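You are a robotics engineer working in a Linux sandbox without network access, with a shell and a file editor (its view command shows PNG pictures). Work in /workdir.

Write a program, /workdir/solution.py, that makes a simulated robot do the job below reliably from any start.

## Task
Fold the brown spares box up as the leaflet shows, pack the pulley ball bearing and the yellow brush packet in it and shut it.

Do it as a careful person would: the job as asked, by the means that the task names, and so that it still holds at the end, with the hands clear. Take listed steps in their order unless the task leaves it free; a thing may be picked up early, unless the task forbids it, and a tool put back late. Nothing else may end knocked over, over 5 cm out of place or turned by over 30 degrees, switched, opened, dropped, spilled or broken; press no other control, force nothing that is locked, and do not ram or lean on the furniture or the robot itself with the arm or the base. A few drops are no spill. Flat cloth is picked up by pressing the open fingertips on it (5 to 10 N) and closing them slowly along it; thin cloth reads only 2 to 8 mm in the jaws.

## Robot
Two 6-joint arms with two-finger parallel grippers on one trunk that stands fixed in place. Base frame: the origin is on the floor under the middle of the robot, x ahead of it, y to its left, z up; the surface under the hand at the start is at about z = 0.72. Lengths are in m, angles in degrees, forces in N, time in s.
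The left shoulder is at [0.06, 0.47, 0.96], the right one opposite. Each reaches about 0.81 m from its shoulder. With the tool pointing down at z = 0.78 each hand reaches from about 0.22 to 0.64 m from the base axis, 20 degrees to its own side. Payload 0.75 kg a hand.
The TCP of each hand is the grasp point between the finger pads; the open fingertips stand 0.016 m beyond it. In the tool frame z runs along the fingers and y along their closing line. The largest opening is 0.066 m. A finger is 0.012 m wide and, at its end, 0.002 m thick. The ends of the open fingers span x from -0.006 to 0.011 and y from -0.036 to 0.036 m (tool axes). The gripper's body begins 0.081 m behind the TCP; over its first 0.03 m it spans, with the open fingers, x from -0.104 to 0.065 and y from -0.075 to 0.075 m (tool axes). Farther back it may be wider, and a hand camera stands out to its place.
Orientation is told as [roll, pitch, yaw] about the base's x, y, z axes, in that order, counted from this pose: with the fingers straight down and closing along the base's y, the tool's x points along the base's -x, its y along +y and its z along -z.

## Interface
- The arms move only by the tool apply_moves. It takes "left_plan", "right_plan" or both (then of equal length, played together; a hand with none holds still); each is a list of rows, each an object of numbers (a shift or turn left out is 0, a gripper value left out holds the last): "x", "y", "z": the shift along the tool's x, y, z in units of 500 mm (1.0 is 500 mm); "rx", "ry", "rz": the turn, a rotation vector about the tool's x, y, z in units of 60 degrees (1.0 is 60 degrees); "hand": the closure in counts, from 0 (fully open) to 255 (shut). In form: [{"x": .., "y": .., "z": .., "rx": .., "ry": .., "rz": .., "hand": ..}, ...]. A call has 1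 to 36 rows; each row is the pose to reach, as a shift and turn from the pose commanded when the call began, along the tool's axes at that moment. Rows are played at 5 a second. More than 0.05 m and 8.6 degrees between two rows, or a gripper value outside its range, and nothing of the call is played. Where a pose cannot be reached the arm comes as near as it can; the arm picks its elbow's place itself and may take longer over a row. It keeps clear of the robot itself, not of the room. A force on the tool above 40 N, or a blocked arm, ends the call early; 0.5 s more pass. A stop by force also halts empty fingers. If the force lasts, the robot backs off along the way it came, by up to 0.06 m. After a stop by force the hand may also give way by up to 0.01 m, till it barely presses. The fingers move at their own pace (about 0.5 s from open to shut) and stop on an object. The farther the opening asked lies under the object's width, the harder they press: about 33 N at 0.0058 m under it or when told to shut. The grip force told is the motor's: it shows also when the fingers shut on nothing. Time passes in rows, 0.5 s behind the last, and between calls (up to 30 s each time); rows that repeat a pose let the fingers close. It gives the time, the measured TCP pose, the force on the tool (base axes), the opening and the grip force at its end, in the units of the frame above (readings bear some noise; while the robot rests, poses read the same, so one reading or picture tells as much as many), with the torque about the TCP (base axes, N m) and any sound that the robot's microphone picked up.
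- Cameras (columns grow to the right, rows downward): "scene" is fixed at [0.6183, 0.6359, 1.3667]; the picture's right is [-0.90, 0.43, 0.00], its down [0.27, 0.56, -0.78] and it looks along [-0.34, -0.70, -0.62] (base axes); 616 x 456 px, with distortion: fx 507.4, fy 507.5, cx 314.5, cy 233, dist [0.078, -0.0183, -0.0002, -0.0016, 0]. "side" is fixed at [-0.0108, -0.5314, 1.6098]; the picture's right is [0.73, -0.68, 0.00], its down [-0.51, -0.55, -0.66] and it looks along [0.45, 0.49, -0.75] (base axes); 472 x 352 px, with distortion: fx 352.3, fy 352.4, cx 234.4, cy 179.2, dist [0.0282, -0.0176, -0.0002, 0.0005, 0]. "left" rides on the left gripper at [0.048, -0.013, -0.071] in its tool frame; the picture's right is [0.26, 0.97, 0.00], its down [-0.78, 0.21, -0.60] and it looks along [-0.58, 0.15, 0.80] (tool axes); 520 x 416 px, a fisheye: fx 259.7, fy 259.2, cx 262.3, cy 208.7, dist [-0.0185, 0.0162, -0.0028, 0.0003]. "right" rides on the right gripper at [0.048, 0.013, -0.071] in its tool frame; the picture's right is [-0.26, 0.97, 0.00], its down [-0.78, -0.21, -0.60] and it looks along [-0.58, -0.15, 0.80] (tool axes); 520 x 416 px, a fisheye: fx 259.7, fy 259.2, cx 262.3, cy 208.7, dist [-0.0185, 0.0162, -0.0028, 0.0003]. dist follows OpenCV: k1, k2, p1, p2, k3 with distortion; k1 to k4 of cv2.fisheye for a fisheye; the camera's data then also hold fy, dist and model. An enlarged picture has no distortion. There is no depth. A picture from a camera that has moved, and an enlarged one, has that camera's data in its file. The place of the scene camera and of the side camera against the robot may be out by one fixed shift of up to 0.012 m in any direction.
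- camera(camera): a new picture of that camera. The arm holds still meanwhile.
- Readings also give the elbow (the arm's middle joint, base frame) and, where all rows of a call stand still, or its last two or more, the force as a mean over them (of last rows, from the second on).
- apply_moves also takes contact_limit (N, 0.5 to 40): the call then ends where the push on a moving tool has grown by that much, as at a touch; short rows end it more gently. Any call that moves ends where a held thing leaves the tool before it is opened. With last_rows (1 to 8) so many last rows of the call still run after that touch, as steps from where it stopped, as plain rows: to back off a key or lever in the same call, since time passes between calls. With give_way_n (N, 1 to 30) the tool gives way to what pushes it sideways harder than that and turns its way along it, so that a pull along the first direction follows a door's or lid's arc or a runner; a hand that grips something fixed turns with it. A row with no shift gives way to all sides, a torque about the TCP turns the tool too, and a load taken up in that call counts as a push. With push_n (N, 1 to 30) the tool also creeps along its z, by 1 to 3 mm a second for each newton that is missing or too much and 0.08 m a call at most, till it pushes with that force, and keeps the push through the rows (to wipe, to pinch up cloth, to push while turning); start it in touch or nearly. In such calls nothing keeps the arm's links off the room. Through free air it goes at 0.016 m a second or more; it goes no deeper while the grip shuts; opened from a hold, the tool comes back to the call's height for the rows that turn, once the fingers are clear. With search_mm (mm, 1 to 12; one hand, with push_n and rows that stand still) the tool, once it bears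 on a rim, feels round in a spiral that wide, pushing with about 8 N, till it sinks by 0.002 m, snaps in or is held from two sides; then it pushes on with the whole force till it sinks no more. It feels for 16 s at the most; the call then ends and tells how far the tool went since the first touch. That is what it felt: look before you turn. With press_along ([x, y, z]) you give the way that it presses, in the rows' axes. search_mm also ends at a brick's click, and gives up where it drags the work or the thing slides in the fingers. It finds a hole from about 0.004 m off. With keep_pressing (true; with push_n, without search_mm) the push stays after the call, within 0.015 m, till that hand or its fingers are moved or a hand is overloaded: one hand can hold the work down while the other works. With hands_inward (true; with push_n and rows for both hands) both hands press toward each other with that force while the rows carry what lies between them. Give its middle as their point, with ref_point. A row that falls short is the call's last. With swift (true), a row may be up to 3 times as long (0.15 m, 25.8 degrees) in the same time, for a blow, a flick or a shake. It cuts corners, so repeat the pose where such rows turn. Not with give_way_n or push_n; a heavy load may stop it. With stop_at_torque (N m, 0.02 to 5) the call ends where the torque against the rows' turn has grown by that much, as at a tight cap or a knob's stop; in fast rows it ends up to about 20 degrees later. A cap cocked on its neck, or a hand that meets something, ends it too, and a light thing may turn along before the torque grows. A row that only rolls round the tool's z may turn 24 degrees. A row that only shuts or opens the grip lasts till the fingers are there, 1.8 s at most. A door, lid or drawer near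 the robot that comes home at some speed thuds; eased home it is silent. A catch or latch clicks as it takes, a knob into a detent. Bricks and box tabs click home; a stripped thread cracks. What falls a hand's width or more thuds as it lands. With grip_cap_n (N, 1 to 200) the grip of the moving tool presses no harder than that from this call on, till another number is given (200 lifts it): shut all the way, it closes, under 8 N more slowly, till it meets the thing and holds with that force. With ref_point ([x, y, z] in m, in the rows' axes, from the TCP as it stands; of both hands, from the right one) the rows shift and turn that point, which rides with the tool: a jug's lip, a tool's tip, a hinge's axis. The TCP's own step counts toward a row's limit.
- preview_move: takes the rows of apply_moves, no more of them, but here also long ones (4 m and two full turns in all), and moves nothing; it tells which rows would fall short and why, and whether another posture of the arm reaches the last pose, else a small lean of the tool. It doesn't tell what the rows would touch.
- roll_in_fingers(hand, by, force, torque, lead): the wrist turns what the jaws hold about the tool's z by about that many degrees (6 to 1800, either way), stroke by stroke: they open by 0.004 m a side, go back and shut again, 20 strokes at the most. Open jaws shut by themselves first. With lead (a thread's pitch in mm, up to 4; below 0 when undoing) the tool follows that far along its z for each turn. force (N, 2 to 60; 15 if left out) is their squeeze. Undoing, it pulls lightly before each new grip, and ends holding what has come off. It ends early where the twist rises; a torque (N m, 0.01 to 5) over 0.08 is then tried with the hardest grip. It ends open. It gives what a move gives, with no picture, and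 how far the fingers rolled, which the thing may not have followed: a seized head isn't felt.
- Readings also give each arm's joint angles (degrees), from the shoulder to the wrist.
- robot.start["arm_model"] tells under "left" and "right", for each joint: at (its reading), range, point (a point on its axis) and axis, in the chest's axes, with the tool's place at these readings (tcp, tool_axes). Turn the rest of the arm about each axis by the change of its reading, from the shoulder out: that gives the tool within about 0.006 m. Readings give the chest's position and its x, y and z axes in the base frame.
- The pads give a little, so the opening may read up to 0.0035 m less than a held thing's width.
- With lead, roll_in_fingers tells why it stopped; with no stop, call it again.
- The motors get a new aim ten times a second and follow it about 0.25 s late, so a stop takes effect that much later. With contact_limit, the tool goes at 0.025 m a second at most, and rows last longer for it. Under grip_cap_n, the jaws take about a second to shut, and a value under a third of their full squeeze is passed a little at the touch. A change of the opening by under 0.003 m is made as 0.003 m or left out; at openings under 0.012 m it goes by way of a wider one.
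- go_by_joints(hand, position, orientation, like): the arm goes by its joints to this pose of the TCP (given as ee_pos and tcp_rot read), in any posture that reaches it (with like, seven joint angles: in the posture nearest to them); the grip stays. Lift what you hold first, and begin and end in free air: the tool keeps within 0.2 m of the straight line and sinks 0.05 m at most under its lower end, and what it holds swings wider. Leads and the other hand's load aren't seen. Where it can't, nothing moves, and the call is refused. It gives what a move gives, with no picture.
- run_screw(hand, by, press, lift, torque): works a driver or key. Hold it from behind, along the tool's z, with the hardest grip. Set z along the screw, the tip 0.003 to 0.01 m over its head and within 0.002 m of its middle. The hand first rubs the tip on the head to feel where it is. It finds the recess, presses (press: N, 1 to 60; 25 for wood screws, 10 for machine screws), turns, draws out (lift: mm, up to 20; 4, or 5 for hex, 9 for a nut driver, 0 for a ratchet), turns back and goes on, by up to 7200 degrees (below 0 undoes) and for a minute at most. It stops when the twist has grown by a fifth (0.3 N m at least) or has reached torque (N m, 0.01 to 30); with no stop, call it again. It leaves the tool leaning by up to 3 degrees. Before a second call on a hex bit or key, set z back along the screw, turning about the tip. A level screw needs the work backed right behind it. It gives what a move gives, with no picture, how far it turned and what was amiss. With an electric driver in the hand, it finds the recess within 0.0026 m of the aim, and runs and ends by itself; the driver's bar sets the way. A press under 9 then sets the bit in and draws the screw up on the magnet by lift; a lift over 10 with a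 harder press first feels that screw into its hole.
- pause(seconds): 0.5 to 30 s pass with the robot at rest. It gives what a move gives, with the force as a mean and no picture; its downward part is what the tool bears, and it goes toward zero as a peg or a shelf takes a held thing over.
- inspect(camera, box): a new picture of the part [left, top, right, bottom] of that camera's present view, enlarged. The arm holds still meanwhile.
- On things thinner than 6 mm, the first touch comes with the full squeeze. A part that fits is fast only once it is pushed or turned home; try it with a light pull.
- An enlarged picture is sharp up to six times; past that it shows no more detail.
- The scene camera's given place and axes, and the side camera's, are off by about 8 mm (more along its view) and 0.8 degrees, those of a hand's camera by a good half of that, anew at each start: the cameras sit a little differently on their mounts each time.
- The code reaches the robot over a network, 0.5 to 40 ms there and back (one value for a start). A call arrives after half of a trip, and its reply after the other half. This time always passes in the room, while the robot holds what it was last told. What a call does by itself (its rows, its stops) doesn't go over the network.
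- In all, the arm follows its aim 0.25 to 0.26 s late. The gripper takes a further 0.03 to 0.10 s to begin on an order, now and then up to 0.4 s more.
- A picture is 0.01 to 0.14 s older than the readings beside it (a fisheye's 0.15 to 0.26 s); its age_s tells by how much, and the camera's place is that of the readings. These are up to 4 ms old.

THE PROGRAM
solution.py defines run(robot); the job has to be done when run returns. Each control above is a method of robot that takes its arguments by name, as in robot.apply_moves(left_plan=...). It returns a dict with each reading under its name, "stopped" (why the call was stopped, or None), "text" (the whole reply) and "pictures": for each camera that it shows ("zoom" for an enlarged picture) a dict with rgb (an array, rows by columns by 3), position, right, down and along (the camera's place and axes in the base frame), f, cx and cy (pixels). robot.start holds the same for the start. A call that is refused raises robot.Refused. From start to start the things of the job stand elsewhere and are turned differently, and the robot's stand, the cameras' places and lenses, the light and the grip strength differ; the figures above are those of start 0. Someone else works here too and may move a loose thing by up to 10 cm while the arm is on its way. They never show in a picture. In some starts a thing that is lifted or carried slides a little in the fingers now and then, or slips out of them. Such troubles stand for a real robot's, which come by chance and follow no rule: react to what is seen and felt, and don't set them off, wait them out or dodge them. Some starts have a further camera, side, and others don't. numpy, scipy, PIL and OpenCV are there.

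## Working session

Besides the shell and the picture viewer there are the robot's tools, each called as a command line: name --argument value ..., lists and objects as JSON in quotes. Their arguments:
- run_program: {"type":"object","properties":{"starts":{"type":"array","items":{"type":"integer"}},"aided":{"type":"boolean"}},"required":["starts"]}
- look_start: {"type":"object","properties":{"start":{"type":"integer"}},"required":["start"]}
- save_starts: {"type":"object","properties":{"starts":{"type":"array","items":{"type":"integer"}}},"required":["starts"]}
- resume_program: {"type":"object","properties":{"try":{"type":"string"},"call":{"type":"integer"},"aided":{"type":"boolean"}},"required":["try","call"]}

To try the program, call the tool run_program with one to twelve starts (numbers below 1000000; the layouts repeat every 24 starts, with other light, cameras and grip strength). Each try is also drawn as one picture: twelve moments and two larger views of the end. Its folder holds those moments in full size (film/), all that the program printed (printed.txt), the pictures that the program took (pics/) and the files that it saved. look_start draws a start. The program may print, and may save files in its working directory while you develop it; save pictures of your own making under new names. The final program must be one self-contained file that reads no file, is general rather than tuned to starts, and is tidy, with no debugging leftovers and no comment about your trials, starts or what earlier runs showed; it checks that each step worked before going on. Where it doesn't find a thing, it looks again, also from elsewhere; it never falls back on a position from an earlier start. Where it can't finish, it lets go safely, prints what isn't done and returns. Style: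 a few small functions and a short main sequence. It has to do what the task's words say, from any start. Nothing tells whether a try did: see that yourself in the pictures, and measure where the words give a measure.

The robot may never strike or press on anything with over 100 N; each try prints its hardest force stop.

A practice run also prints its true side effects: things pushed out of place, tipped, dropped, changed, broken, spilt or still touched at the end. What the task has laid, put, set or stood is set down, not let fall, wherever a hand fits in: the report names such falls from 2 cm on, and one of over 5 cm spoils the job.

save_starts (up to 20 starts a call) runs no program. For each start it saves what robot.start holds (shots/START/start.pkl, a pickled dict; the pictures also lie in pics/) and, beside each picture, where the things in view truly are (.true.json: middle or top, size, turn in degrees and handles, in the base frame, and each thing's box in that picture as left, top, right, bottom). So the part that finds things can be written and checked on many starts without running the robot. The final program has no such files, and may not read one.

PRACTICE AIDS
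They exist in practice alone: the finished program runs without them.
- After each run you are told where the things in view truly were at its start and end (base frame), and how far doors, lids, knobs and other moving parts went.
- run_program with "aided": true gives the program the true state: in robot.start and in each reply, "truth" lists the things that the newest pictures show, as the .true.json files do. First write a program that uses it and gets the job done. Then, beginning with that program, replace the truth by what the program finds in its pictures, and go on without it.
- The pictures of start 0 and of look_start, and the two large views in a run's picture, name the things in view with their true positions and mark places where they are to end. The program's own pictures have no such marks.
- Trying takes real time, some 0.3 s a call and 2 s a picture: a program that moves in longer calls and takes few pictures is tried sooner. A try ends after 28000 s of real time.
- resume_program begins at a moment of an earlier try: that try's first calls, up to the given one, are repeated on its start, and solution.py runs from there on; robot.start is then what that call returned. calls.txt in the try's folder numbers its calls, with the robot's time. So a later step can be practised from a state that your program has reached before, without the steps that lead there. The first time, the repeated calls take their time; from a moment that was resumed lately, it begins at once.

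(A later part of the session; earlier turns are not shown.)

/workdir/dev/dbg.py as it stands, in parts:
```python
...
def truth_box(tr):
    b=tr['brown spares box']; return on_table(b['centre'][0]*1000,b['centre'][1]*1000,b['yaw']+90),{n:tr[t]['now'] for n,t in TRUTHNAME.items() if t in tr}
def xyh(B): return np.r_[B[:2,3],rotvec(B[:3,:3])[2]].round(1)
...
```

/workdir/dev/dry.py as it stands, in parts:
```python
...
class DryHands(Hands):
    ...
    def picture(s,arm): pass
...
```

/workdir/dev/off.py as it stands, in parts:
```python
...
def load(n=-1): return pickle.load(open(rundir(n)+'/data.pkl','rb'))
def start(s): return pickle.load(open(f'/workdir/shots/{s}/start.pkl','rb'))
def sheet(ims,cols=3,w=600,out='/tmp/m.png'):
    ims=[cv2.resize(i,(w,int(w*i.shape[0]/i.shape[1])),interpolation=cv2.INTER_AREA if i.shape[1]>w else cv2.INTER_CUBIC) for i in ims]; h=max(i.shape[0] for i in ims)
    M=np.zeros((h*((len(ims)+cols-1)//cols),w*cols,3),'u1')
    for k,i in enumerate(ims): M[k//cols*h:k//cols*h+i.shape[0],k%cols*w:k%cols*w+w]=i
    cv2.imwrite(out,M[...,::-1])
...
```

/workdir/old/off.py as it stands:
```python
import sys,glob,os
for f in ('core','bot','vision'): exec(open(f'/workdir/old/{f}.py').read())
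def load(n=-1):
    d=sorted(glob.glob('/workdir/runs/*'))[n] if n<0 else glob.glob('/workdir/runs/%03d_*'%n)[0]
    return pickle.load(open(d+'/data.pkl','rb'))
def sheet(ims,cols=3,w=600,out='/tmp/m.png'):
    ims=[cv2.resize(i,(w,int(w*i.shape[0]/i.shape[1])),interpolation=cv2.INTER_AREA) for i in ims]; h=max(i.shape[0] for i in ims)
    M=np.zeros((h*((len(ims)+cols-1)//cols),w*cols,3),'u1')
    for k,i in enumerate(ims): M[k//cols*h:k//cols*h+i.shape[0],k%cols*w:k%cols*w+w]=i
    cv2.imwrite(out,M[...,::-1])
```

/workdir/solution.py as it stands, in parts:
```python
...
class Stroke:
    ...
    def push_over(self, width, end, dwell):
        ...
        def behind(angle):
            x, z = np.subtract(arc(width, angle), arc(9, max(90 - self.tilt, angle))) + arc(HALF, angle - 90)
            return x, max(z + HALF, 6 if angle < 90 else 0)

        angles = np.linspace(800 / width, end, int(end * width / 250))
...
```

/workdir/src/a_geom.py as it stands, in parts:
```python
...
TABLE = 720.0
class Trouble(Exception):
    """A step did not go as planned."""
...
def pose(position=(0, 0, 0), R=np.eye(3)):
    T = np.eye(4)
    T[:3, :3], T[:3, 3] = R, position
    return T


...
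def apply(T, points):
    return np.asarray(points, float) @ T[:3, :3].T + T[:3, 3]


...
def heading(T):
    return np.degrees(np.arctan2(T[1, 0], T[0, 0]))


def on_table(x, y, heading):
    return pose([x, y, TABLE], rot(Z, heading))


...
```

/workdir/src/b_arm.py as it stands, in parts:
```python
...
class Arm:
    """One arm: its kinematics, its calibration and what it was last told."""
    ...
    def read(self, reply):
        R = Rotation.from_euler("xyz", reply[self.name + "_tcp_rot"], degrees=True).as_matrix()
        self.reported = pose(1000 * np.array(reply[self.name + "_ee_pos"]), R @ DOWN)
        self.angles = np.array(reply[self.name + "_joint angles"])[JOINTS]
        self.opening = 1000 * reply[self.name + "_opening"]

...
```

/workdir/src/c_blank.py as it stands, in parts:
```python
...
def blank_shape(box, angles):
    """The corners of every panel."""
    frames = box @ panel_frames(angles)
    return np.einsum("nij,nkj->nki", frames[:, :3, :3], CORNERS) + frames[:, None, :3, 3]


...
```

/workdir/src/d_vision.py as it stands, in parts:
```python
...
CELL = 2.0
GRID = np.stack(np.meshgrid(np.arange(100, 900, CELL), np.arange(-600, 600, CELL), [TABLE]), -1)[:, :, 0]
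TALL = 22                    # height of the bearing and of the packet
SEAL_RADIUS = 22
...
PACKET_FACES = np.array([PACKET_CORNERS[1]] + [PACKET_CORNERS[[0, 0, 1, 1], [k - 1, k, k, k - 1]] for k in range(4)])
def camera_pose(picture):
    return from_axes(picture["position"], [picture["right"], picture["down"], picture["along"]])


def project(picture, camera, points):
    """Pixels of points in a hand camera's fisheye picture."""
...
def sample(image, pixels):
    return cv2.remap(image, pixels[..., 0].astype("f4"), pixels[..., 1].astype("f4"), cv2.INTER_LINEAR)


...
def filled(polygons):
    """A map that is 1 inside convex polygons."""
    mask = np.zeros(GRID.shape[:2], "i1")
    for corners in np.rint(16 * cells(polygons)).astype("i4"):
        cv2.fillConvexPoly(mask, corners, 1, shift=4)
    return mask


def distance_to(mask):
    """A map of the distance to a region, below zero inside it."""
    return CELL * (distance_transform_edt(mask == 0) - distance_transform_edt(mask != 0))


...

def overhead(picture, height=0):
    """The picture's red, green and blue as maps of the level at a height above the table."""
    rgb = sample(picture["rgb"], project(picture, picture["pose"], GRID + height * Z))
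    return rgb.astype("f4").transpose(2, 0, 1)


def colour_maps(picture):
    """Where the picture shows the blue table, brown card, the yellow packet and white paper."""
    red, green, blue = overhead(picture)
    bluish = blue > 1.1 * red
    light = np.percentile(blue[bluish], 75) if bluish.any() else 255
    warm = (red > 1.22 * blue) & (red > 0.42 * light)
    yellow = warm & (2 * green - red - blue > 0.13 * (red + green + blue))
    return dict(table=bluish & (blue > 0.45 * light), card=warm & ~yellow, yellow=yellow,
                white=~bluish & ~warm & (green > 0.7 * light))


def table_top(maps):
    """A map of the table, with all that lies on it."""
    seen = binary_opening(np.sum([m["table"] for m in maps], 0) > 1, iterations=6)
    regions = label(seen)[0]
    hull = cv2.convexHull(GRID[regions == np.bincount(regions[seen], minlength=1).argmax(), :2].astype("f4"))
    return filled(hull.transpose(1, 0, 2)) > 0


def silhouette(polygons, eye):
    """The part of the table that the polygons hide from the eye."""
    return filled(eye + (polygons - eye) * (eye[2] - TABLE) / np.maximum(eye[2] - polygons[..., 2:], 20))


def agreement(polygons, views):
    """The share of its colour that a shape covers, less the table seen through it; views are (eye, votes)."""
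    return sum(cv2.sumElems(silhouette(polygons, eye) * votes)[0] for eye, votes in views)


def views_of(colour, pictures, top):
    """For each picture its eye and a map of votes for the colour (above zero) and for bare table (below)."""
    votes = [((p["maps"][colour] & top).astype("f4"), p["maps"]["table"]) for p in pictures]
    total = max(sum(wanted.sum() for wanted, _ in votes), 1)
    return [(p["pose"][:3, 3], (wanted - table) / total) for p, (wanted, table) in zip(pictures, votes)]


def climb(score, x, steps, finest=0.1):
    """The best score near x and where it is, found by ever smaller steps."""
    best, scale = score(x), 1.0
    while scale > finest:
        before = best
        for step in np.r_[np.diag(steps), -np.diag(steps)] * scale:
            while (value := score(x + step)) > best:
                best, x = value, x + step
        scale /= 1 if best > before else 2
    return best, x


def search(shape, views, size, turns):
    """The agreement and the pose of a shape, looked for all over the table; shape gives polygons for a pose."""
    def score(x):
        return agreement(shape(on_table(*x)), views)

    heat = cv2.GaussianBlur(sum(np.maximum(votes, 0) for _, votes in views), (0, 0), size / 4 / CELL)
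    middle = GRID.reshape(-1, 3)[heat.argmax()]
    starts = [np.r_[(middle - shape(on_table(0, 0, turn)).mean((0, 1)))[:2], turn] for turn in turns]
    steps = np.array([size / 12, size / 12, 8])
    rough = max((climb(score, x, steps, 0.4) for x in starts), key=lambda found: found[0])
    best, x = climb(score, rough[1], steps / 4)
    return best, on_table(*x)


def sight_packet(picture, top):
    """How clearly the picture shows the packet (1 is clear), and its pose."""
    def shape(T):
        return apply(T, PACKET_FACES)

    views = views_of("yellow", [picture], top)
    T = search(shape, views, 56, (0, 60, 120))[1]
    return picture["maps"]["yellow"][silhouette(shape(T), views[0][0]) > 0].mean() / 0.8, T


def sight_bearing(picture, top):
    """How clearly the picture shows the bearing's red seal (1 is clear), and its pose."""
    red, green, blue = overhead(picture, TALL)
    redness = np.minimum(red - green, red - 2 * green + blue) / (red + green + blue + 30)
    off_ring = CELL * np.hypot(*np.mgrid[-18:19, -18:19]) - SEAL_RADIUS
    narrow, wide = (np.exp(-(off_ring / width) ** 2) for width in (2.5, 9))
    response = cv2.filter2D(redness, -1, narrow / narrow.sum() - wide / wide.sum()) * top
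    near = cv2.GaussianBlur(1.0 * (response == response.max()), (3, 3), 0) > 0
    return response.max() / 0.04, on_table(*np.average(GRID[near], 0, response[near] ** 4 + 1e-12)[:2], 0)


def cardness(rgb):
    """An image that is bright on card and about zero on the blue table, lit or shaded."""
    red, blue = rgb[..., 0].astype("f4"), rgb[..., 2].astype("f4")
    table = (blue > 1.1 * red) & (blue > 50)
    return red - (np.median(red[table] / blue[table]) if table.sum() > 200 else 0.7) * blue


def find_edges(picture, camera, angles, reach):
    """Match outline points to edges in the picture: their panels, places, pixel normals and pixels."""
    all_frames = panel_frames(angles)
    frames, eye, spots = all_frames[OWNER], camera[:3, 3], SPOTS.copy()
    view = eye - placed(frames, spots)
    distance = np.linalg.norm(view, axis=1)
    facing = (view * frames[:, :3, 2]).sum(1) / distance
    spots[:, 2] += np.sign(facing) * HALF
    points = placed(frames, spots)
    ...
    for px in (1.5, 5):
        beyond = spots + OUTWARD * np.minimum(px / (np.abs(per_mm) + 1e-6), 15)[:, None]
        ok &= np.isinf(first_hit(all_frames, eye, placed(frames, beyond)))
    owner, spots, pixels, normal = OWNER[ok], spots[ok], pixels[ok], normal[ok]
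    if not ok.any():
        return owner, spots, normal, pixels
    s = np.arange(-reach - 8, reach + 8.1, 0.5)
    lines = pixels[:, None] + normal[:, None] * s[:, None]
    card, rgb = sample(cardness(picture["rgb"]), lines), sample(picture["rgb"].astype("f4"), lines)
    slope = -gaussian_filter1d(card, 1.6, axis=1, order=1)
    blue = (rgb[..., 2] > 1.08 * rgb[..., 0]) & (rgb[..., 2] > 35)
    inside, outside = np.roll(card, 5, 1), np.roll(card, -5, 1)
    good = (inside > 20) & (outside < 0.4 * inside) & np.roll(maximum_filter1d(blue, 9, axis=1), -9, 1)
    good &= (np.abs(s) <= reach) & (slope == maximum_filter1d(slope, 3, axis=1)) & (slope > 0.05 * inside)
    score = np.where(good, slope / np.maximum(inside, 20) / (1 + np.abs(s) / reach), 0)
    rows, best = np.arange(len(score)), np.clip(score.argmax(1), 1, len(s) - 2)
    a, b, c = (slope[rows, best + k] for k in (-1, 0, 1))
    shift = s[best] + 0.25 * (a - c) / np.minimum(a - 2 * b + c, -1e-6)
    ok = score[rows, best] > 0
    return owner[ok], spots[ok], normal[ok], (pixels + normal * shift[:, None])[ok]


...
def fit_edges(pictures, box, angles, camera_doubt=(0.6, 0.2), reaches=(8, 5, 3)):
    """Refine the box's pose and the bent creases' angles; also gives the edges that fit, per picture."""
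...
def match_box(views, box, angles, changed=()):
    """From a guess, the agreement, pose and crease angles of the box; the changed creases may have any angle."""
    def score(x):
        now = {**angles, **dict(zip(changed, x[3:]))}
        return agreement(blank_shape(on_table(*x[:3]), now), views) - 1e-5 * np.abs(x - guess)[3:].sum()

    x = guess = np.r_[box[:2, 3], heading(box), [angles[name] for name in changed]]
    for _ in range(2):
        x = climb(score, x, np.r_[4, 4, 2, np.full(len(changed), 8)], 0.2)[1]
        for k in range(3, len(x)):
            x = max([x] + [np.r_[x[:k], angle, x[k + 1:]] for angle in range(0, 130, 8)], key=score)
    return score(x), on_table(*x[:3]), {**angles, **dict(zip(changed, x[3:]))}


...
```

View /tmp/m.png

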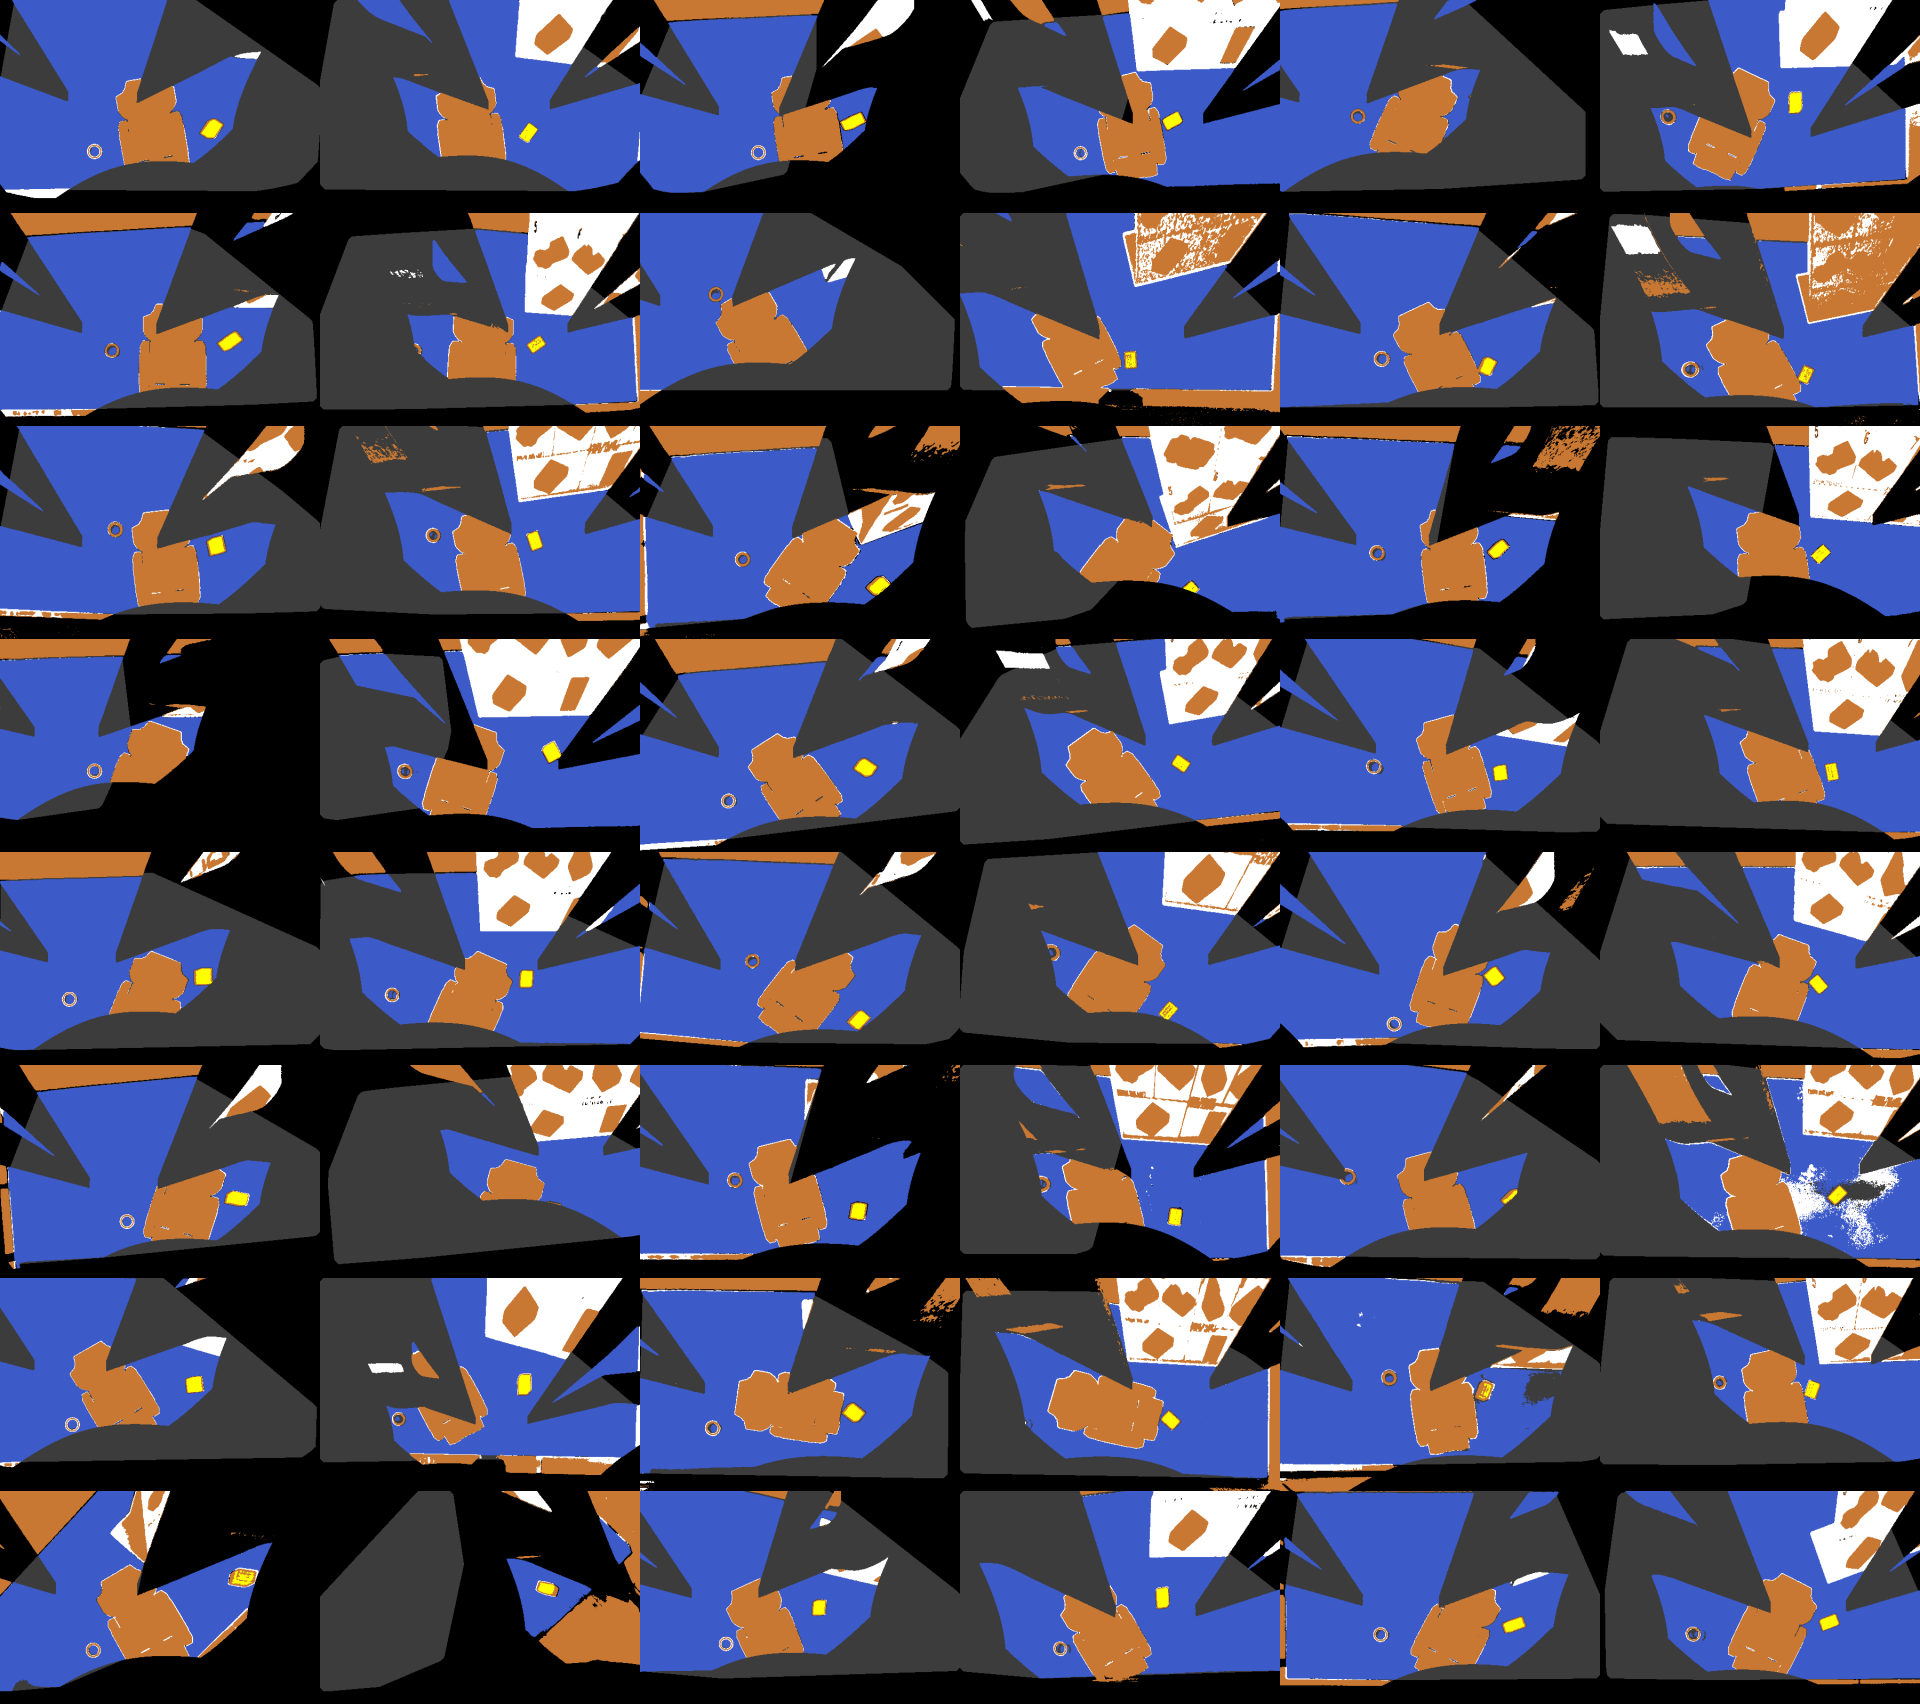

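```bash
cd /workdir && cat > /tmp/a.py <<'E'
exec(open('/workdir/dev/off.py').read())
import matplotlib
E
python3 /tmp/a.py 2>&1 | tail -1; cat > /tmp/a.py <<'E'
exec(open('/workdir/dev/off.py').read())
ALL=pickle.load(open('dev/all.pkl','rb'))
for s in range(24):
  for c in('left','right'):
    p=start(s)['pictures'][c]; p['pose']=camera_pose(p); rgb=overhead(p); r,g,b=rgb
    bl=(b>1.05*r)&(b>50); t=np.median(rgb[:,bl],1); n=rgb/t[:,None,None]; w=(n[0]+.01)/(n[2]+.01); y=(2*n[1]-n[0]-n[2])/(n.sum(0)+.01)
    B=truth_box(ALL[s])[0]; d=distance_to(filled(blank_shape(B,{}))); card=(d<-25)&(n[0]>.7)&(w>1.3)
    k=np.array(ALL[s]['yellow brush packet']['centre'])*1000; pk=(np.hypot(*(GRID-k)[...,:2].transpose(2,0,1))<50)&(b<.42*r)&(r>90)
    tab=(w<1.3)&(n[2]>.45)&(GRID[...,0]<500)&(GRID[...,0]>250)&(np.abs(GRID[...,1])<350); tab=binary_opening(tab,iterations=3)
    leaf=(GRID[...,0]>650)&(GRID[...,0]<800)&(GRID[...,1]<-220)&(GRID[...,1]>-350)&(n[2]>.8)&(w>1.15)
    f=lambda v,m,q=(5,50,95): np.percentile(v[m],q).round(2) if m.sum()>30 else '-'
    print(s,c[0],t,'tab',f(w,tab,(50,99.5)),'card',f(w,card),f(y,card,(50,99)),'pk',f(w,pk,(5,50)),f(y,pk,(10,50)),'leaf',f(w,leaf,(25,50)))
E
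python3 /tmp/a.py
```

```text
ModuleNotFoundError: No module named 'matplotlib'
0 l [155. 172. 208.] tab [1.01 1.25] card [2.09 2.15 2.22] [0.01 0.02] pk [3.29 4.26] [0.1  0.14] leaf [1.42 1.47]
0 r [173. 192. 230.] tab [1.03 1.2 ] card [1.76 1.87 2.11] [0.06 0.09] pk [3.12 3.26] [0.12 0.15] leaf [1.33 1.33]
1 l [151. 171. 209.] tab [1.   1.23] card [2.09 2.18 2.24] [0.   0.01] pk [3.69 5.21] [0.1  0.13] leaf [1.41 1.41]
1 r [138. 156. 193.] tab [0.99 1.21] card [2.   2.12 2.18] [0.01 0.02] pk [3.69 4.34] [0.12 0.15] leaf [1.4 1.4]
2 l [125. 139. 161.] tab [0.99 1.26] card [2.18 2.25 2.31] [0.01 0.02] pk - - leaf -
2 r [124. 142. 168.] tab [1.   1.19] card [2.08 2.17 2.23] [0.   0.01] pk [3.51 4.22] [0.11 0.14] leaf [1.45 1.47]
3 l [137. 153. 185.] tab [1.   1.23] card [2.16 2.25 2.3 ] [0.   0.01] pk [3.79 5.87] [0.1  0.12] leaf -
3 r [103. 110. 137.] tab [1.01 1.22] card [2.2  2.27 2.33] [0.01 0.02] pk [3.77 5.76] [0.11 0.13] leaf [1.5  1.53]
4 l [108. 128. 160.] tab [1.02 1.25] card [2.25 2.31 2.38] [-0.    0.01] pk - - leaf -
4 r [115. 123. 147.] tab [1.01 1.2 ] card [2.15 2.23 2.29] [0.   0.02] pk [3.35 4.76] [0.1  0.12] leaf [1.55 1.56]
5 l [137. 146. 170.] tab [1.01 1.21] card [2.19 2.26 2.32] [0.01 0.02] pk [3.4  4.56] [0.1  0.14] leaf [1.4  1.43]
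5 r [107. 113. 134.] tab [1.01 1.25] card [2.15 2.29 2.37] [0.01 0.02] pk [3.2  3.89] [0.12 0.13] leaf [1.53 1.54]
6 l [142. 153. 174.] tab [1.01 1.21] card [2.1  2.19 2.26] [0.01 0.02] pk [3.16 4.2 ] [0.12 0.15] leaf [1.32 1.33]
6 r [119. 127. 147.] tab [1.   1.22] card [2.16 2.23 2.29] [0.01 0.02] pk [3.25 4.3 ] [0.12 0.15] leaf [1.43 1.44]
7 l [183. 194. 222.] tab [1.   1.27] card [1.92 2.02 2.14] [0.03 0.06] pk [2.88 3.43] [0.08 0.13] leaf -
7 r [140. 149. 170.] tab [1.   1.25] card [2.07 2.12 2.17] [0.02 0.03] pk - - leaf [1.34 1.34]
8 l [149. 159. 184.] tab [1.   1.21] card [2.05 2.19 2.25] [0.01 0.02] pk [2.99 3.78] [0.12 0.15] leaf -
8 r [129. 140. 165.] tab [1.   1.23] card [2.2  2.25 2.29] [0.02 0.02] pk [3.1  3.48] [0.13 0.17] leaf [1.4  1.47]
9 l [157. 167. 193.] tab [0.99 1.25] card [2.08 2.14 2.22] [0.01 0.02] pk - - leaf -
9 r [127. 139. 163.] tab [1.01 1.22] card [1.98 2.06 2.12] [0.02 0.03] pk [3.1  3.74] [0.13 0.16] leaf [1.3  1.31]
10 l [143. 156. 187.] tab [1.01 1.24] card [2.03 2.14 2.23] [0.02 0.03] pk [3.27 4.03] [0.12 0.15] leaf [1.37 1.39]
10 r [139. 146. 173.] tab [1.01 1.23] card [2.06 2.12 2.2 ] [0.01 0.02] pk [3.02 3.5 ] [0.13 0.15] leaf [1.33 1.34]
11 l [129. 152. 189.] tab [1.01 1.2 ] card [2.01 2.25 2.31] [0.   0.01] pk [3.87 5.3 ] [0.11 0.12] leaf -
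11 r [ 96. 107. 130.] tab [1.02 1.23] card [2.26 2.33 2.39] [0.01 0.01] pk [3.49 4.75] [0.09 0.12] leaf [1.56 1.57]
12 l [177. 197. 243.] tab [1.   1.24] card [1.93 2.11 2.3 ] [0.01 0.05] pk [3.54 4.89] [0.1  0.14] leaf -
12 r [148. 162. 195.] tab [1.01 1.22] card [1.89 2.   2.26] [0.03 0.06] pk [3.49 4.52] [0.12 0.15] leaf [1.32 1.32]
13 l [130. 144. 172.] tab [1.   1.22] card [2.18 2.27 2.33] [0.01 0.01] pk [3.59 4.57] [0.07 0.12] leaf [1.43 1.45]
13 r [100. 107. 126.] tab [1.02 1.19] card [2.25 2.33 2.4 ] [0.01 0.02] pk [3.16 4.11] [0.1  0.13] leaf [1.49 1.51]
14 l [155. 169. 193.] tab [1.01 1.2 ] card [2.06 2.17 2.25] [0.01 0.02] pk [3.22 4.39] [0.11 0.14] leaf [1.28 1.32]
14 r [155. 167. 190.] tab [1.  1.2] card [2.03 2.17 2.25] [0.01 0.04] pk [2.98 3.81] [0.13 0.17] leaf [1.22 1.22]
15 l [163. 183. 217.] tab [1.   1.23] card [2.12 2.18 2.24] [0.01 0.01] pk [3.24 4.49] [0.07 0.12] leaf [1.33 1.33]
15 r [124. 140. 164.] tab [1.01 1.22] card [2.16 2.22 2.27] [0.   0.01] pk - - leaf [1.48 1.49]
16 l [141. 151. 177.] tab [1.01 1.21] card [2.09 2.18 2.26] [0.01 0.03] pk [3.01 3.84] [0.12 0.15] leaf -
16 r [126. 134. 150.] tab [1.03 1.22] card [2.18 2.25 2.32] [0.   0.01] pk [3.12 3.7 ] [0.12 0.15] leaf [1.36 1.38]
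17 l [137. 146. 166.] tab [1.01 1.19] card [2.11 2.17 2.28] [0.02 0.02] pk [3.03 4.96] [0.07 0.12] leaf [1.36 1.38]
17 r [154. 158. 174.] tab [1.01 1.19] card [1.94 2.04 2.24] [0.04 0.06] pk [2.85 4.22] [0.13 0.18] leaf [1.21 1.24]
18 l [ 99. 120. 149.] tab [1.02 1.25] card [2.25 2.32 2.38] [-0.  0.] pk [4.06 5.92] [0.1  0.12] leaf [1.56 1.57]
18 r [124. 144. 174.] tab [1.   1.21] card [1.45 2.17 2.23] [0.   0.01] pk [3.83 4.75] [0.1  0.14] leaf [1.5  1.51]
19 l [171. 185. 210.] tab [1.01 1.25] card [1.94 2.15 2.24] [0.02 0.05] pk [3.06 4.01] [0.11 0.15] leaf -
19 r [121. 130. 146.] tab [1.01 1.23] card [2.15 2.26 2.33] [0.01 0.02] pk [3.16 4.69] [0.11 0.14] leaf [1.38 1.4 ]
20 l [167. 172. 196.] tab [1.   1.21] card [1.91 2.11 2.16] [0.02 0.04] pk [2.8 3.3] [0.08 0.12] leaf -
20 r [125. 135. 156.] tab [1.03 1.24] card [2.1  2.17 2.24] [0.01 0.02] pk [2.96 3.23] [0.06 0.13] leaf [1.39 1.43]
21 l [142. 150. 177.] tab [1.   1.25] card [1.93 2.02 2.31] [0.03 0.04] pk [3.22 4.68] [0.08 0.12] leaf -
21 r [120. 132. 159.] tab [0.99 1.22] card - - pk [3.46 4.38] [0.11 0.14] leaf -
22 l [137. 153. 179.] tab [1.01 1.23] card [2.06 2.17 2.25] [0.01 0.02] pk - - leaf -
22 r [132. 148. 174.] tab [1.01 1.21] card [2.07 2.16 2.22] [0.01 0.02] pk [3.24 3.76] [0.11 0.15] leaf [1.39 1.42]
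23 l [141. 161. 197.] tab [1.   1.23] card [2.14 2.23 2.32] [0.01 0.02] pk [3.73 6.06] [0.09 0.12] leaf -
23 r [126. 143. 173.] tab [1.   1.23] card [2.19 2.26 2.36] [0.   0.01] pk [3.72 5.93] [0.09 0.12] leaf [1.55 1.57]
```

```bash
cd /workdir && python3 - <<'E'
p='/workdir/src/d_vision.py'; s=open(p).read()
a=s.index('def overhead('); b=s.index('def climb(')
s=s[:a]+'''def overhead(picture, height=0):
    """The picture's red, green and blue as maps of the level at a height above the table."""
    return sample(picture["rgb"], project(picture, picture["pose"], GRID + height * Z)).transpose(2, 0, 1)


def sorted_out(picture):
    """The picture in units of the table's colour, with maps of bare table, white paper, card and yellow."""
    colours = overhead(picture)
    bluish = (colours[2] > 1.05 * colours[0]) & (colours[2] > 60)
    if bluish.sum() < 500:
        raise Trouble("a picture does not show the table")
    table = np.median(colours[:, bluish], 1)
    red, green, blue = colours / table[:, None, None]
    cool, warm = red < 1.17 * blue, (red > 1.68 * blue) & (red > 0.55)
    yellow = warm & (red > 2.6 * blue) & (2 * green - red - blue > 0.055 * (red + green + blue))
    return dict(picture, rgb=(picture["rgb"] / table).astype("f4"), table=cool & (blue > 0.48),
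                white=~cool & ~warm & (blue > 0.8), card=warm & ~yellow, yellow=yellow)


def table_top(pictures):
    """A map of the table, with all that lies on it."""
    seen = binary_opening(sum(p["table"] for p in pictures) > 1, iterations=10)
    if not seen.any():
        raise Trouble("the table is not to be seen")
    return filled(cv2.convexHull(GRID[seen, :2].astype("f4")).transpose(1, 0, 2)) > 0


def silhouette(polygons, eye):
    """The part of the table that the polygons hide from the eye."""
    return filled(eye + (polygons - eye) * (eye[2] - TABLE) / np.maximum(eye[2] - polygons[..., 2:], 20))


def views_of(colour, pictures, top):
    """For each picture its eye and a map of votes: 1 for the colour, -1 for bare table."""
    return [(p["pose"][:3, 3], (p[colour] & top).astype("i1") - p["table"]) for p in pictures]


def agreement(polygons, views):
    return sum(cv2.sumElems(silhouette(polygons, eye) * votes)[0] for eye, votes in views)


def purity(polygons, views):
    """1 if a shape covers only its own colour, less as bare table shows through it."""
    return agreement(polygons, views) / (50 + agreement(polygons, [(eye, np.abs(votes)) for eye, votes in views]))


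'''+s[b:]
a=s.index('def search('); b=s.index('def find_edges(')
s=s[:a]+'''def search(shape, views, size, turns):
    """The pose of a shape, looked for all over the table; shape gives polygons for a pose."""
    def score(x):
        return agreement(shape(on_table(*x)), views)

    heat = cv2.GaussianBlur(sum((votes > 0).astype("f4") for _, votes in views), (0, 0), size / 4 / CELL)
    middle = GRID.reshape(-1, 3)[heat.argmax()]
    starts = [np.r_[(middle - shape(on_table(0, 0, turn)).mean((0, 1)))[:2], turn] for turn in turns]
    steps = np.array([size / 12, size / 12, 8])
    rough = max((climb(score, x, steps, 0.4) for x in starts), key=score)
    return on_table(*climb(score, rough, steps / 4))


def sight_packet(picture, top):
    """How clearly the picture shows the packet (about 1 is clear), and its pose."""
    [(eye, _)] = views = views_of("yellow", [picture], top)
    T = search(lambda T: apply(T, PACKET_FACES), views, 56, (0, 60, 120))
    return agreement(apply(T, PACKET_FACES), views) / (1 + silhouette(apply(T, PACKET_FACES), eye).sum()) / 0.8, T


def sight_bearing(picture, top):
    """How clearly the picture shows the bearing's red seal (about 1 is clear), and its pose."""
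    red, green, blue = overhead(picture, TALL)
    redness = np.minimum(red - green, red - 2 * green + blue) / (red + green + blue + 0.3)
    off_ring = CELL * np.hypot(*np.mgrid[-18:19, -18:19]) - SEAL_RADIUS
    narrow, wide = (np.exp(-(off_ring / width) ** 2) for width in (2.5, 9))
    response = cv2.filter2D(redness, -1, narrow / narrow.sum() - wide / wide.sum()) * top
    return response.max() / 0.05, on_table(*GRID[response >= 0.8 * response.max()].mean(0)[:2], 0)


'''+s[b:]
s=s.replace('''"""The best score near x and where it is, found by ever smaller steps."""''','''"""The place of the best score near x, found by ever smaller steps."""''').replace("    return best, x\n","    return x\n")
s=s.replace('''    card, rgb = sample(cardness(picture["rgb"]), lines), sample(picture["rgb"].astype("f4"), lines)
    slope = -gaussian_filter1d(card, 1.6, axis=1, order=1)
    blue = (rgb[..., 2] > 1.08 * rgb[..., 0]) & (rgb[..., 2] > 35)
''','''    red, _, blue = sample(picture["rgb"], lines).transpose(2, 0, 1)
    card, table = red - blue, (red < 1.17 * blue) & (blue > 0.35)
    slope = -gaussian_filter1d(card, 1.6, axis=1, order=1)
''').replace("(inside > 20) & (outside < 0.4 * inside) & np.roll(maximum_filter1d(blue, 9","(inside > 0.15) & (outside < 0.4 * inside) & np.roll(maximum_filter1d(table, 9").replace("np.maximum(inside, 20)","np.maximum(inside, 0.15)")
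s=s.replace("From a guess, the agreement, pose and crease angles","From a guess, the pose and crease angles").replace("- 1e-5 * np.abs(x - guess)[3:].sum()","- 0.3 * np.abs(x - guess)[3:].sum()").replace("np.full(len(changed), 8)], 0.2)[1]","np.full(len(changed), 8)], 0.2)").replace("    return score(x), on_table(*x[:3]),","    return on_table(*x[:3]),")
open(p,'w').write(s)
E
cat > /tmp/a.py <<'E'
exec(open('/workdir/dev/off.py').read())
ALL=pickle.load(open('dev/all.pkl','rb'))
ims=[]
for s in range(24):
    P=[start(s)['pictures'][c] for c in('left','right')]
    P=[sorted_out(dict(p,pose=camera_pose(p))) for p in P]
    top=table_top(P*2); V=views_of('card',P,top)
    B=search(lambda T:blank_shape(T,{}),V,300,range(0,360,30)); q=purity(blank_shape(B,{}),V)
    b=[sight_bearing(p,top) for p in P]; k=[sight_packet(p,top) for p in P]
    tr=ALL[s]; e=lambda T,n:(T[:2,3]-np.array(tr[n]['centre'][:2])*1000).round()
    n=[]
    for p in P:
        v=views_of('card',[p],top); b1,_=match_box(v,B,{}); _,_,ed=fit_edges([p],b1,{},(12,4),(16,10,6,3)); n.append((len(ed[0][0]),round(purity(blank_shape(b1,{}),v),2)))
    print(s,'box %.2f'%q,(xyh(B)-xyh(truth_box(tr)[0])).round(),n,[('%.2f'%c,e(T,'pulley ball bearing').tolist()) for c,T in b],[('%.2f'%c,e(T,'yellow brush packet').tolist(),round((heading(T)-tr['yellow brush packet']['yaw']+90)%180-90)) for c,T in k])
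    for m in P:
        im=np.zeros(GRID.shape,'u1')+60*top[...,None].astype('u1')
        for n,c in(('table',(60,90,200)),('card',(200,120,50)),('yellow',(255,255,0)),('white',(255,255,255))): im[m[n]]=c
        ims.append(im.transpose(1,0,2)[::-1,::-1])
sheet(ims,8,240)
E
python3 /tmp/a.py
```

```text
0 box 0.99 [15.  4.  0.] [(129, 1.0), (116, 1.0)] [('0.86', [11.0, 4.0]), ('0.23', [87.0, -421.0])] [('1.02', [18.0, 2.0], 2), ('0.67', [4.0, 5.0], -2)]
1 box 0.95 [  9. -17.   3.] [(107, 1.0), (156, 0.96)] [('1.13', [3.0, -9.0]), ('0.55', [-3.0, -33.0])] [('1.07', [14.0, -5.0], 1), ('1.07', [15.0, -15.0], 5)]
2 box 0.99 [6. 2. 4.] [(104, 1.0), (179, 1.0)] [('1.72', [4.0, 4.0]), ('1.04', [-10.0, 11.0])] [('0.00', [-382.0, -460.0], 0), ('1.04', [18.0, 11.0], 4)]
3 box 0.87 [-26.  -8.   9.] [(123, 1.0), (84, 0.99)] [('1.38', [-16.0, -8.0]), ('0.25', [-15.0, 37.0])] [('1.11', [-5.0, -19.0], 3), ('1.03', [-16.0, 23.0], -1)]
4 box 0.97 [ 10. -12.  -2.] [(79, 0.99), (121, 1.0)] [('1.63', [6.0, -18.0]), ('0.17', [-54.0, -283.0])] [('0.00', [-233.0, -569.0], -5), ('1.10', [11.0, -9.0], -1)]
5 box 0.93 [15. 24. -1.] [(140, 0.98), (100, 0.99)] [('1.16', [9.0, 20.0]), ('0.56', [-29.0, 46.0])] [('0.92', [16.0, 26.0], -1), ('1.11', [-15.0, 23.0], 3)]
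6 box 0.93 [  3. -15.   0.] [(134, 0.99), (108, 0.96)] [('1.35', [8.0, -16.0]), ('0.82', [-11.0, -26.0])] [('1.00', [-9.0, -12.0], -1), ('1.06', [9.0, -14.0], 3)]
7 box 0.96 [6. 0. 4.] [(132, 1.0), (101, 0.99)] [('0.94', [-7.0, 1.0]), ('0.19', [-107.0, -475.0])] [('0.64', [19.0, -8.0], 10), ('0.14', [7.0, 15.0], 6)]
8 box 0.95 [ 8. 18.  0.] [(130, 0.93), (98, 0.99)] [('1.27', [9.0, 18.0]), ('0.22', [10.0, -437.0])] [('0.89', [8.0, 30.0], 1), ('1.11', [-7.0, 9.0], 3)]
9 box 0.97 [ 6. -3.  0.] [(99, 0.99), (122, 0.99)] [('1.35', [2.0, -3.0]), ('0.82', [-7.0, 3.0])] [('0.00', [-357.0, -336.0], -28), ('1.02', [8.0, -0.0], 0)]
10 box 0.95 [-11.  -4.   5.] [(120, 0.97), (147, 0.98)] [('0.77', [-30.0, -4.0]), ('0.18', [107.0, -489.0])] [('0.97', [4.0, 4.0], 6), ('0.97', [21.0, 14.0], 6)]
11 box 0.85 [ 1. 29. -2.] [(152, 0.87), (96, 1.0)] [('1.03', [21.0, 32.0]), ('0.15', [2.0, -467.0])] [('0.80', [-10.0, 56.0], -4), ('1.15', [-4.0, 4.0], 1)]
12 box 0.95 [-5. -8.  4.] [(119, 0.99), (134, 0.98)] [('1.15', [-12.0, 5.0]), ('0.64', [1.0, -20.0])] [('1.02', [10.0, 11.0], 3), ('1.06', [-1.0, -9.0], 3)]
13 box 0.86 [-12. -17.  -4.] [(134, 1.0), (121, 0.99)] [('1.33', [-1.0, -29.0]), ('0.69', [29.0, 21.0])] [('1.05', [-31.0, -19.0], -2), ('1.15', [4.0, 10.0], -2)]
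14 box 0.87 [ 84. -26. 179.] [(42, 0.9), (39, 0.93)] [('0.89', [16.0, 1.0]), ('0.20', [154.0, -377.0])] [('0.97', [14.0, 18.0], -4), ('1.09', [-16.0, -6.0], -2)]
15 box 0.91 [-17. -11.  -1.] [(93, 0.99), (88, 0.93)] [('1.13', [-3.0, -16.0]), ('0.08', [373.0, -337.0])] [('0.99', [26.0, -19.0], 6), ('0.00', [-267.0, -343.0], -74)]
16 box 0.95 [ 7. 11. -0.] [(167, 1.0), (76, 0.99)] [('1.26', [8.0, 8.0]), ('0.54', [-2.0, 35.0])] [('0.96', [6.0, 12.0], 0), ('1.05', [-12.0, 18.0], 1)]
17 box 0.93 [-2.  0. -2.] [(119, 0.99), (111, 1.0)] [('0.95', [12.0, 18.0]), ('0.23', [-48.0, -596.0])] [('0.39', [-22.0, 23.0], -5), ('1.06', [-9.0, -0.0], -1)]
18 box 0.82 [ 2. -5.  7.] [(147, 0.96), (134, 0.86)] [('1.13', [-8.0, 7.0]), ('0.53', [-1.0, -40.0])] [('0.94', [6.0, 29.0], 2), ('0.98', [-3.0, -15.0], -1)]
19 box 0.95 [ 3. 16. -3.] [(195, 1.0), (202, 0.99)] [('0.78', [6.0, 11.0]), ('0.18', [36.0, -495.0])] [('0.97', [13.0, 14.0], 1), ('1.12', [-15.0, 15.0], -3)]
20 box 0.78 [13. 11. -8.] [(188, 0.94), (116, 0.88)] [('1.07', [15.0, 17.0]), ('0.42', [2.0, -45.0])] [('0.49', [5.0, 31.0], -3), ('0.50', [12.0, -11.0], 1)]
21 box 1.00 [  0. -30.   2.] [(154, 1.0), (0, 0.0)] [('1.25', [-8.0, -20.0]), ('0.14', [181.0, -530.0])] [('0.76', [15.0, -57.0], -1), ('0.75', [-25.0, -32.0], -3)]
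22 box 0.64 [32. -4. 11.] [(63, 0.84), (138, 0.98)] [('0.67', [34.0, 38.0]), ('0.76', [12.0, -29.0])] [('0.57', [5.0, 77.0], 11), ('1.08', [37.0, -16.0], 6)]
23 box 0.97 [12.  1.  0.] [(116, 1.0), (157, 1.0)] [('0.94', [5.0, -6.0]), ('0.93', [7.0, 8.0])] [('1.08', [1.0, -6.0], 1), ('1.10', [10.0, 3.0], 1)]
```

View /tmp/m.png

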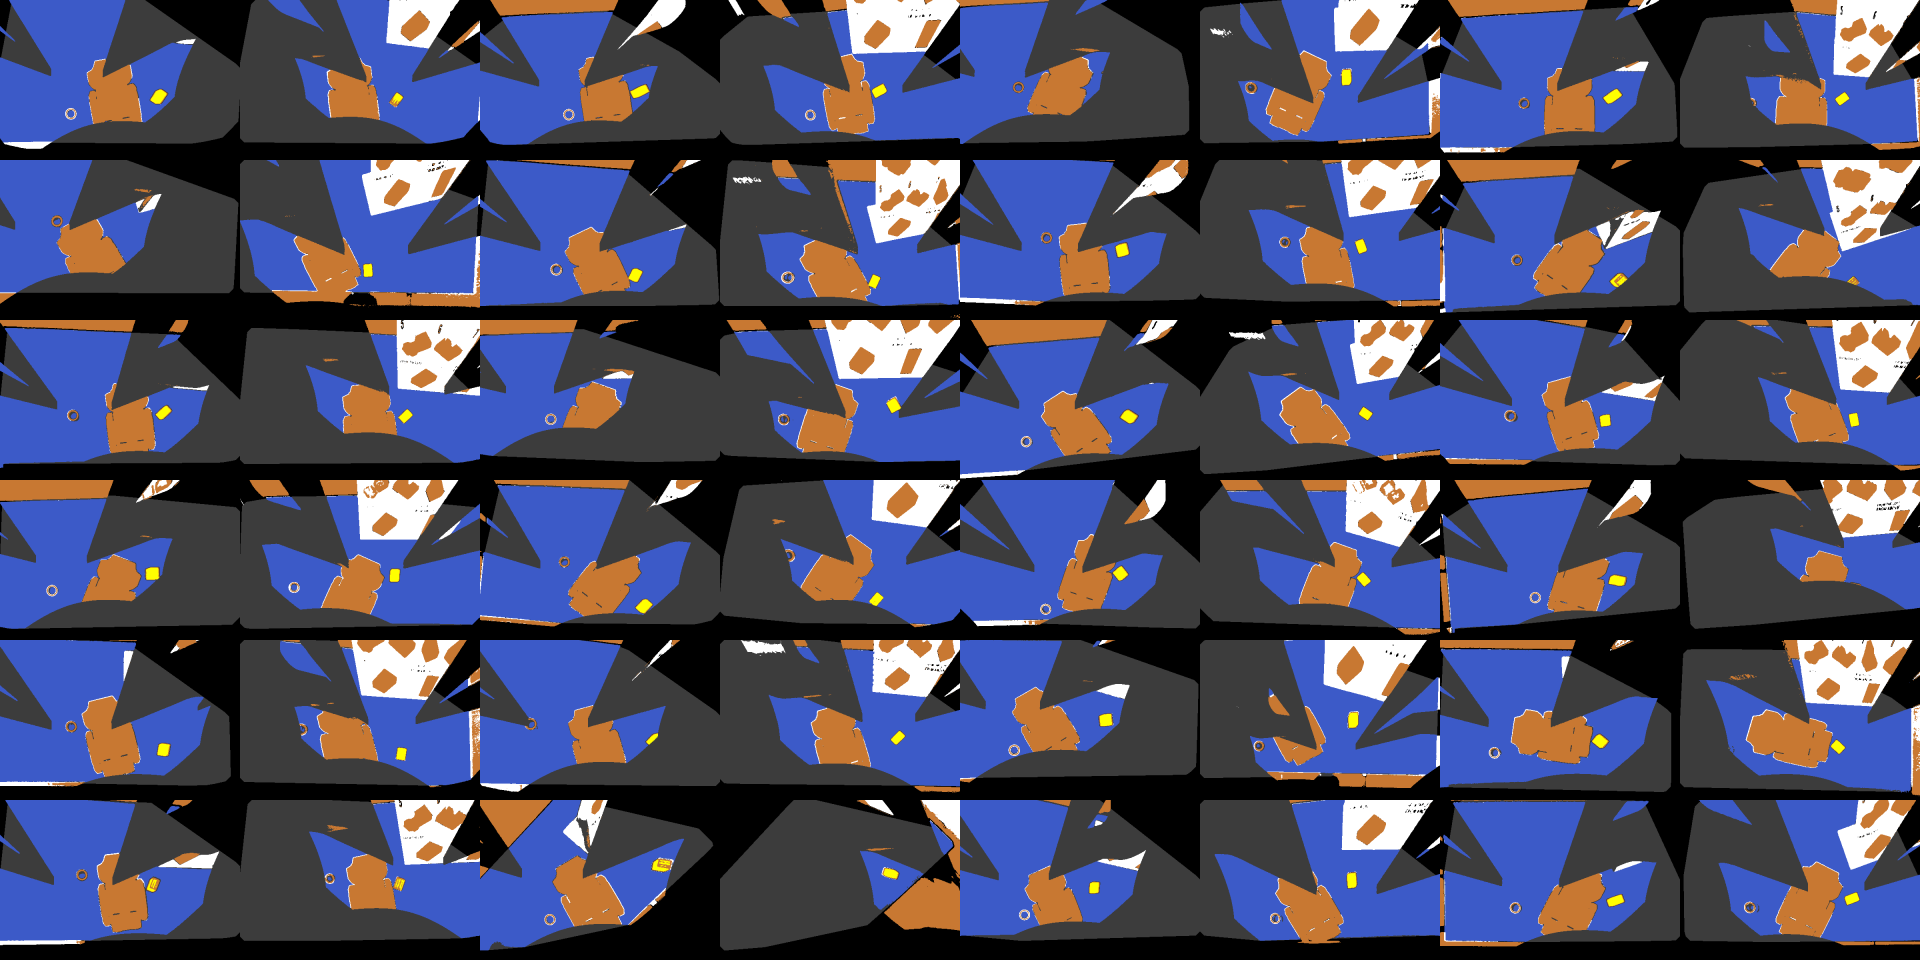

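```bash
cd /workdir && python3 - <<'E'
p='/workdir/src/d_vision.py'; s=open(p).read()
s=s.replace("yellow = warm & (red > 2.6 * blue) & (2 * green - red - blue > 0.055 * (red + green + blue))","yellow = warm & (green > 1.9 * blue)")
s=s.replace('''def sorted_out(picture):''','''def without_fingers(picture, arm):
    """The picture with the hand's own fingers blacked out."""
    rgb = picture["rgb"].copy()
    for side in (1, -1):
        finger = np.array([(x, side * (arm.opening / 2 + y), 18 - d) for d in range(0, 90, 8)
                           for x in (-6 - 0.32 * d, min(9 + 0.3 * d, 28)) for y in (0.08 * d - 2, 4 + 0.36 * d)])
        cv2.fillConvexPoly(rgb, cv2.convexHull(project(picture, arm.camera, finger).astype("i4")), 0)
    return dict(picture, rgb=rgb)


def sorted_out(picture):''')
s=s.replace("response.max() / 0.05","response.max() / 0.04")
open(p,'w').write(s)
E
cat > /tmp/a.py <<'E'
exec(open('/workdir/dev/off.py').read())
ims=[]
for s in (0,3,11,18,20,22):
    st=start(s)
    for c in('left','right'):
        a=Arm(st,c); p=st['pictures'][c]; q=without_fingers(p,a); im=p['rgb'].copy(); m=q['rgb'].sum(2)==0; im[m]=im[m]//2+np.array([0,100,0],'u1'); ims.append(im)
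sheet(ims,4,420)
E
python3 /tmp/a.py
```

```text
(no output)
```

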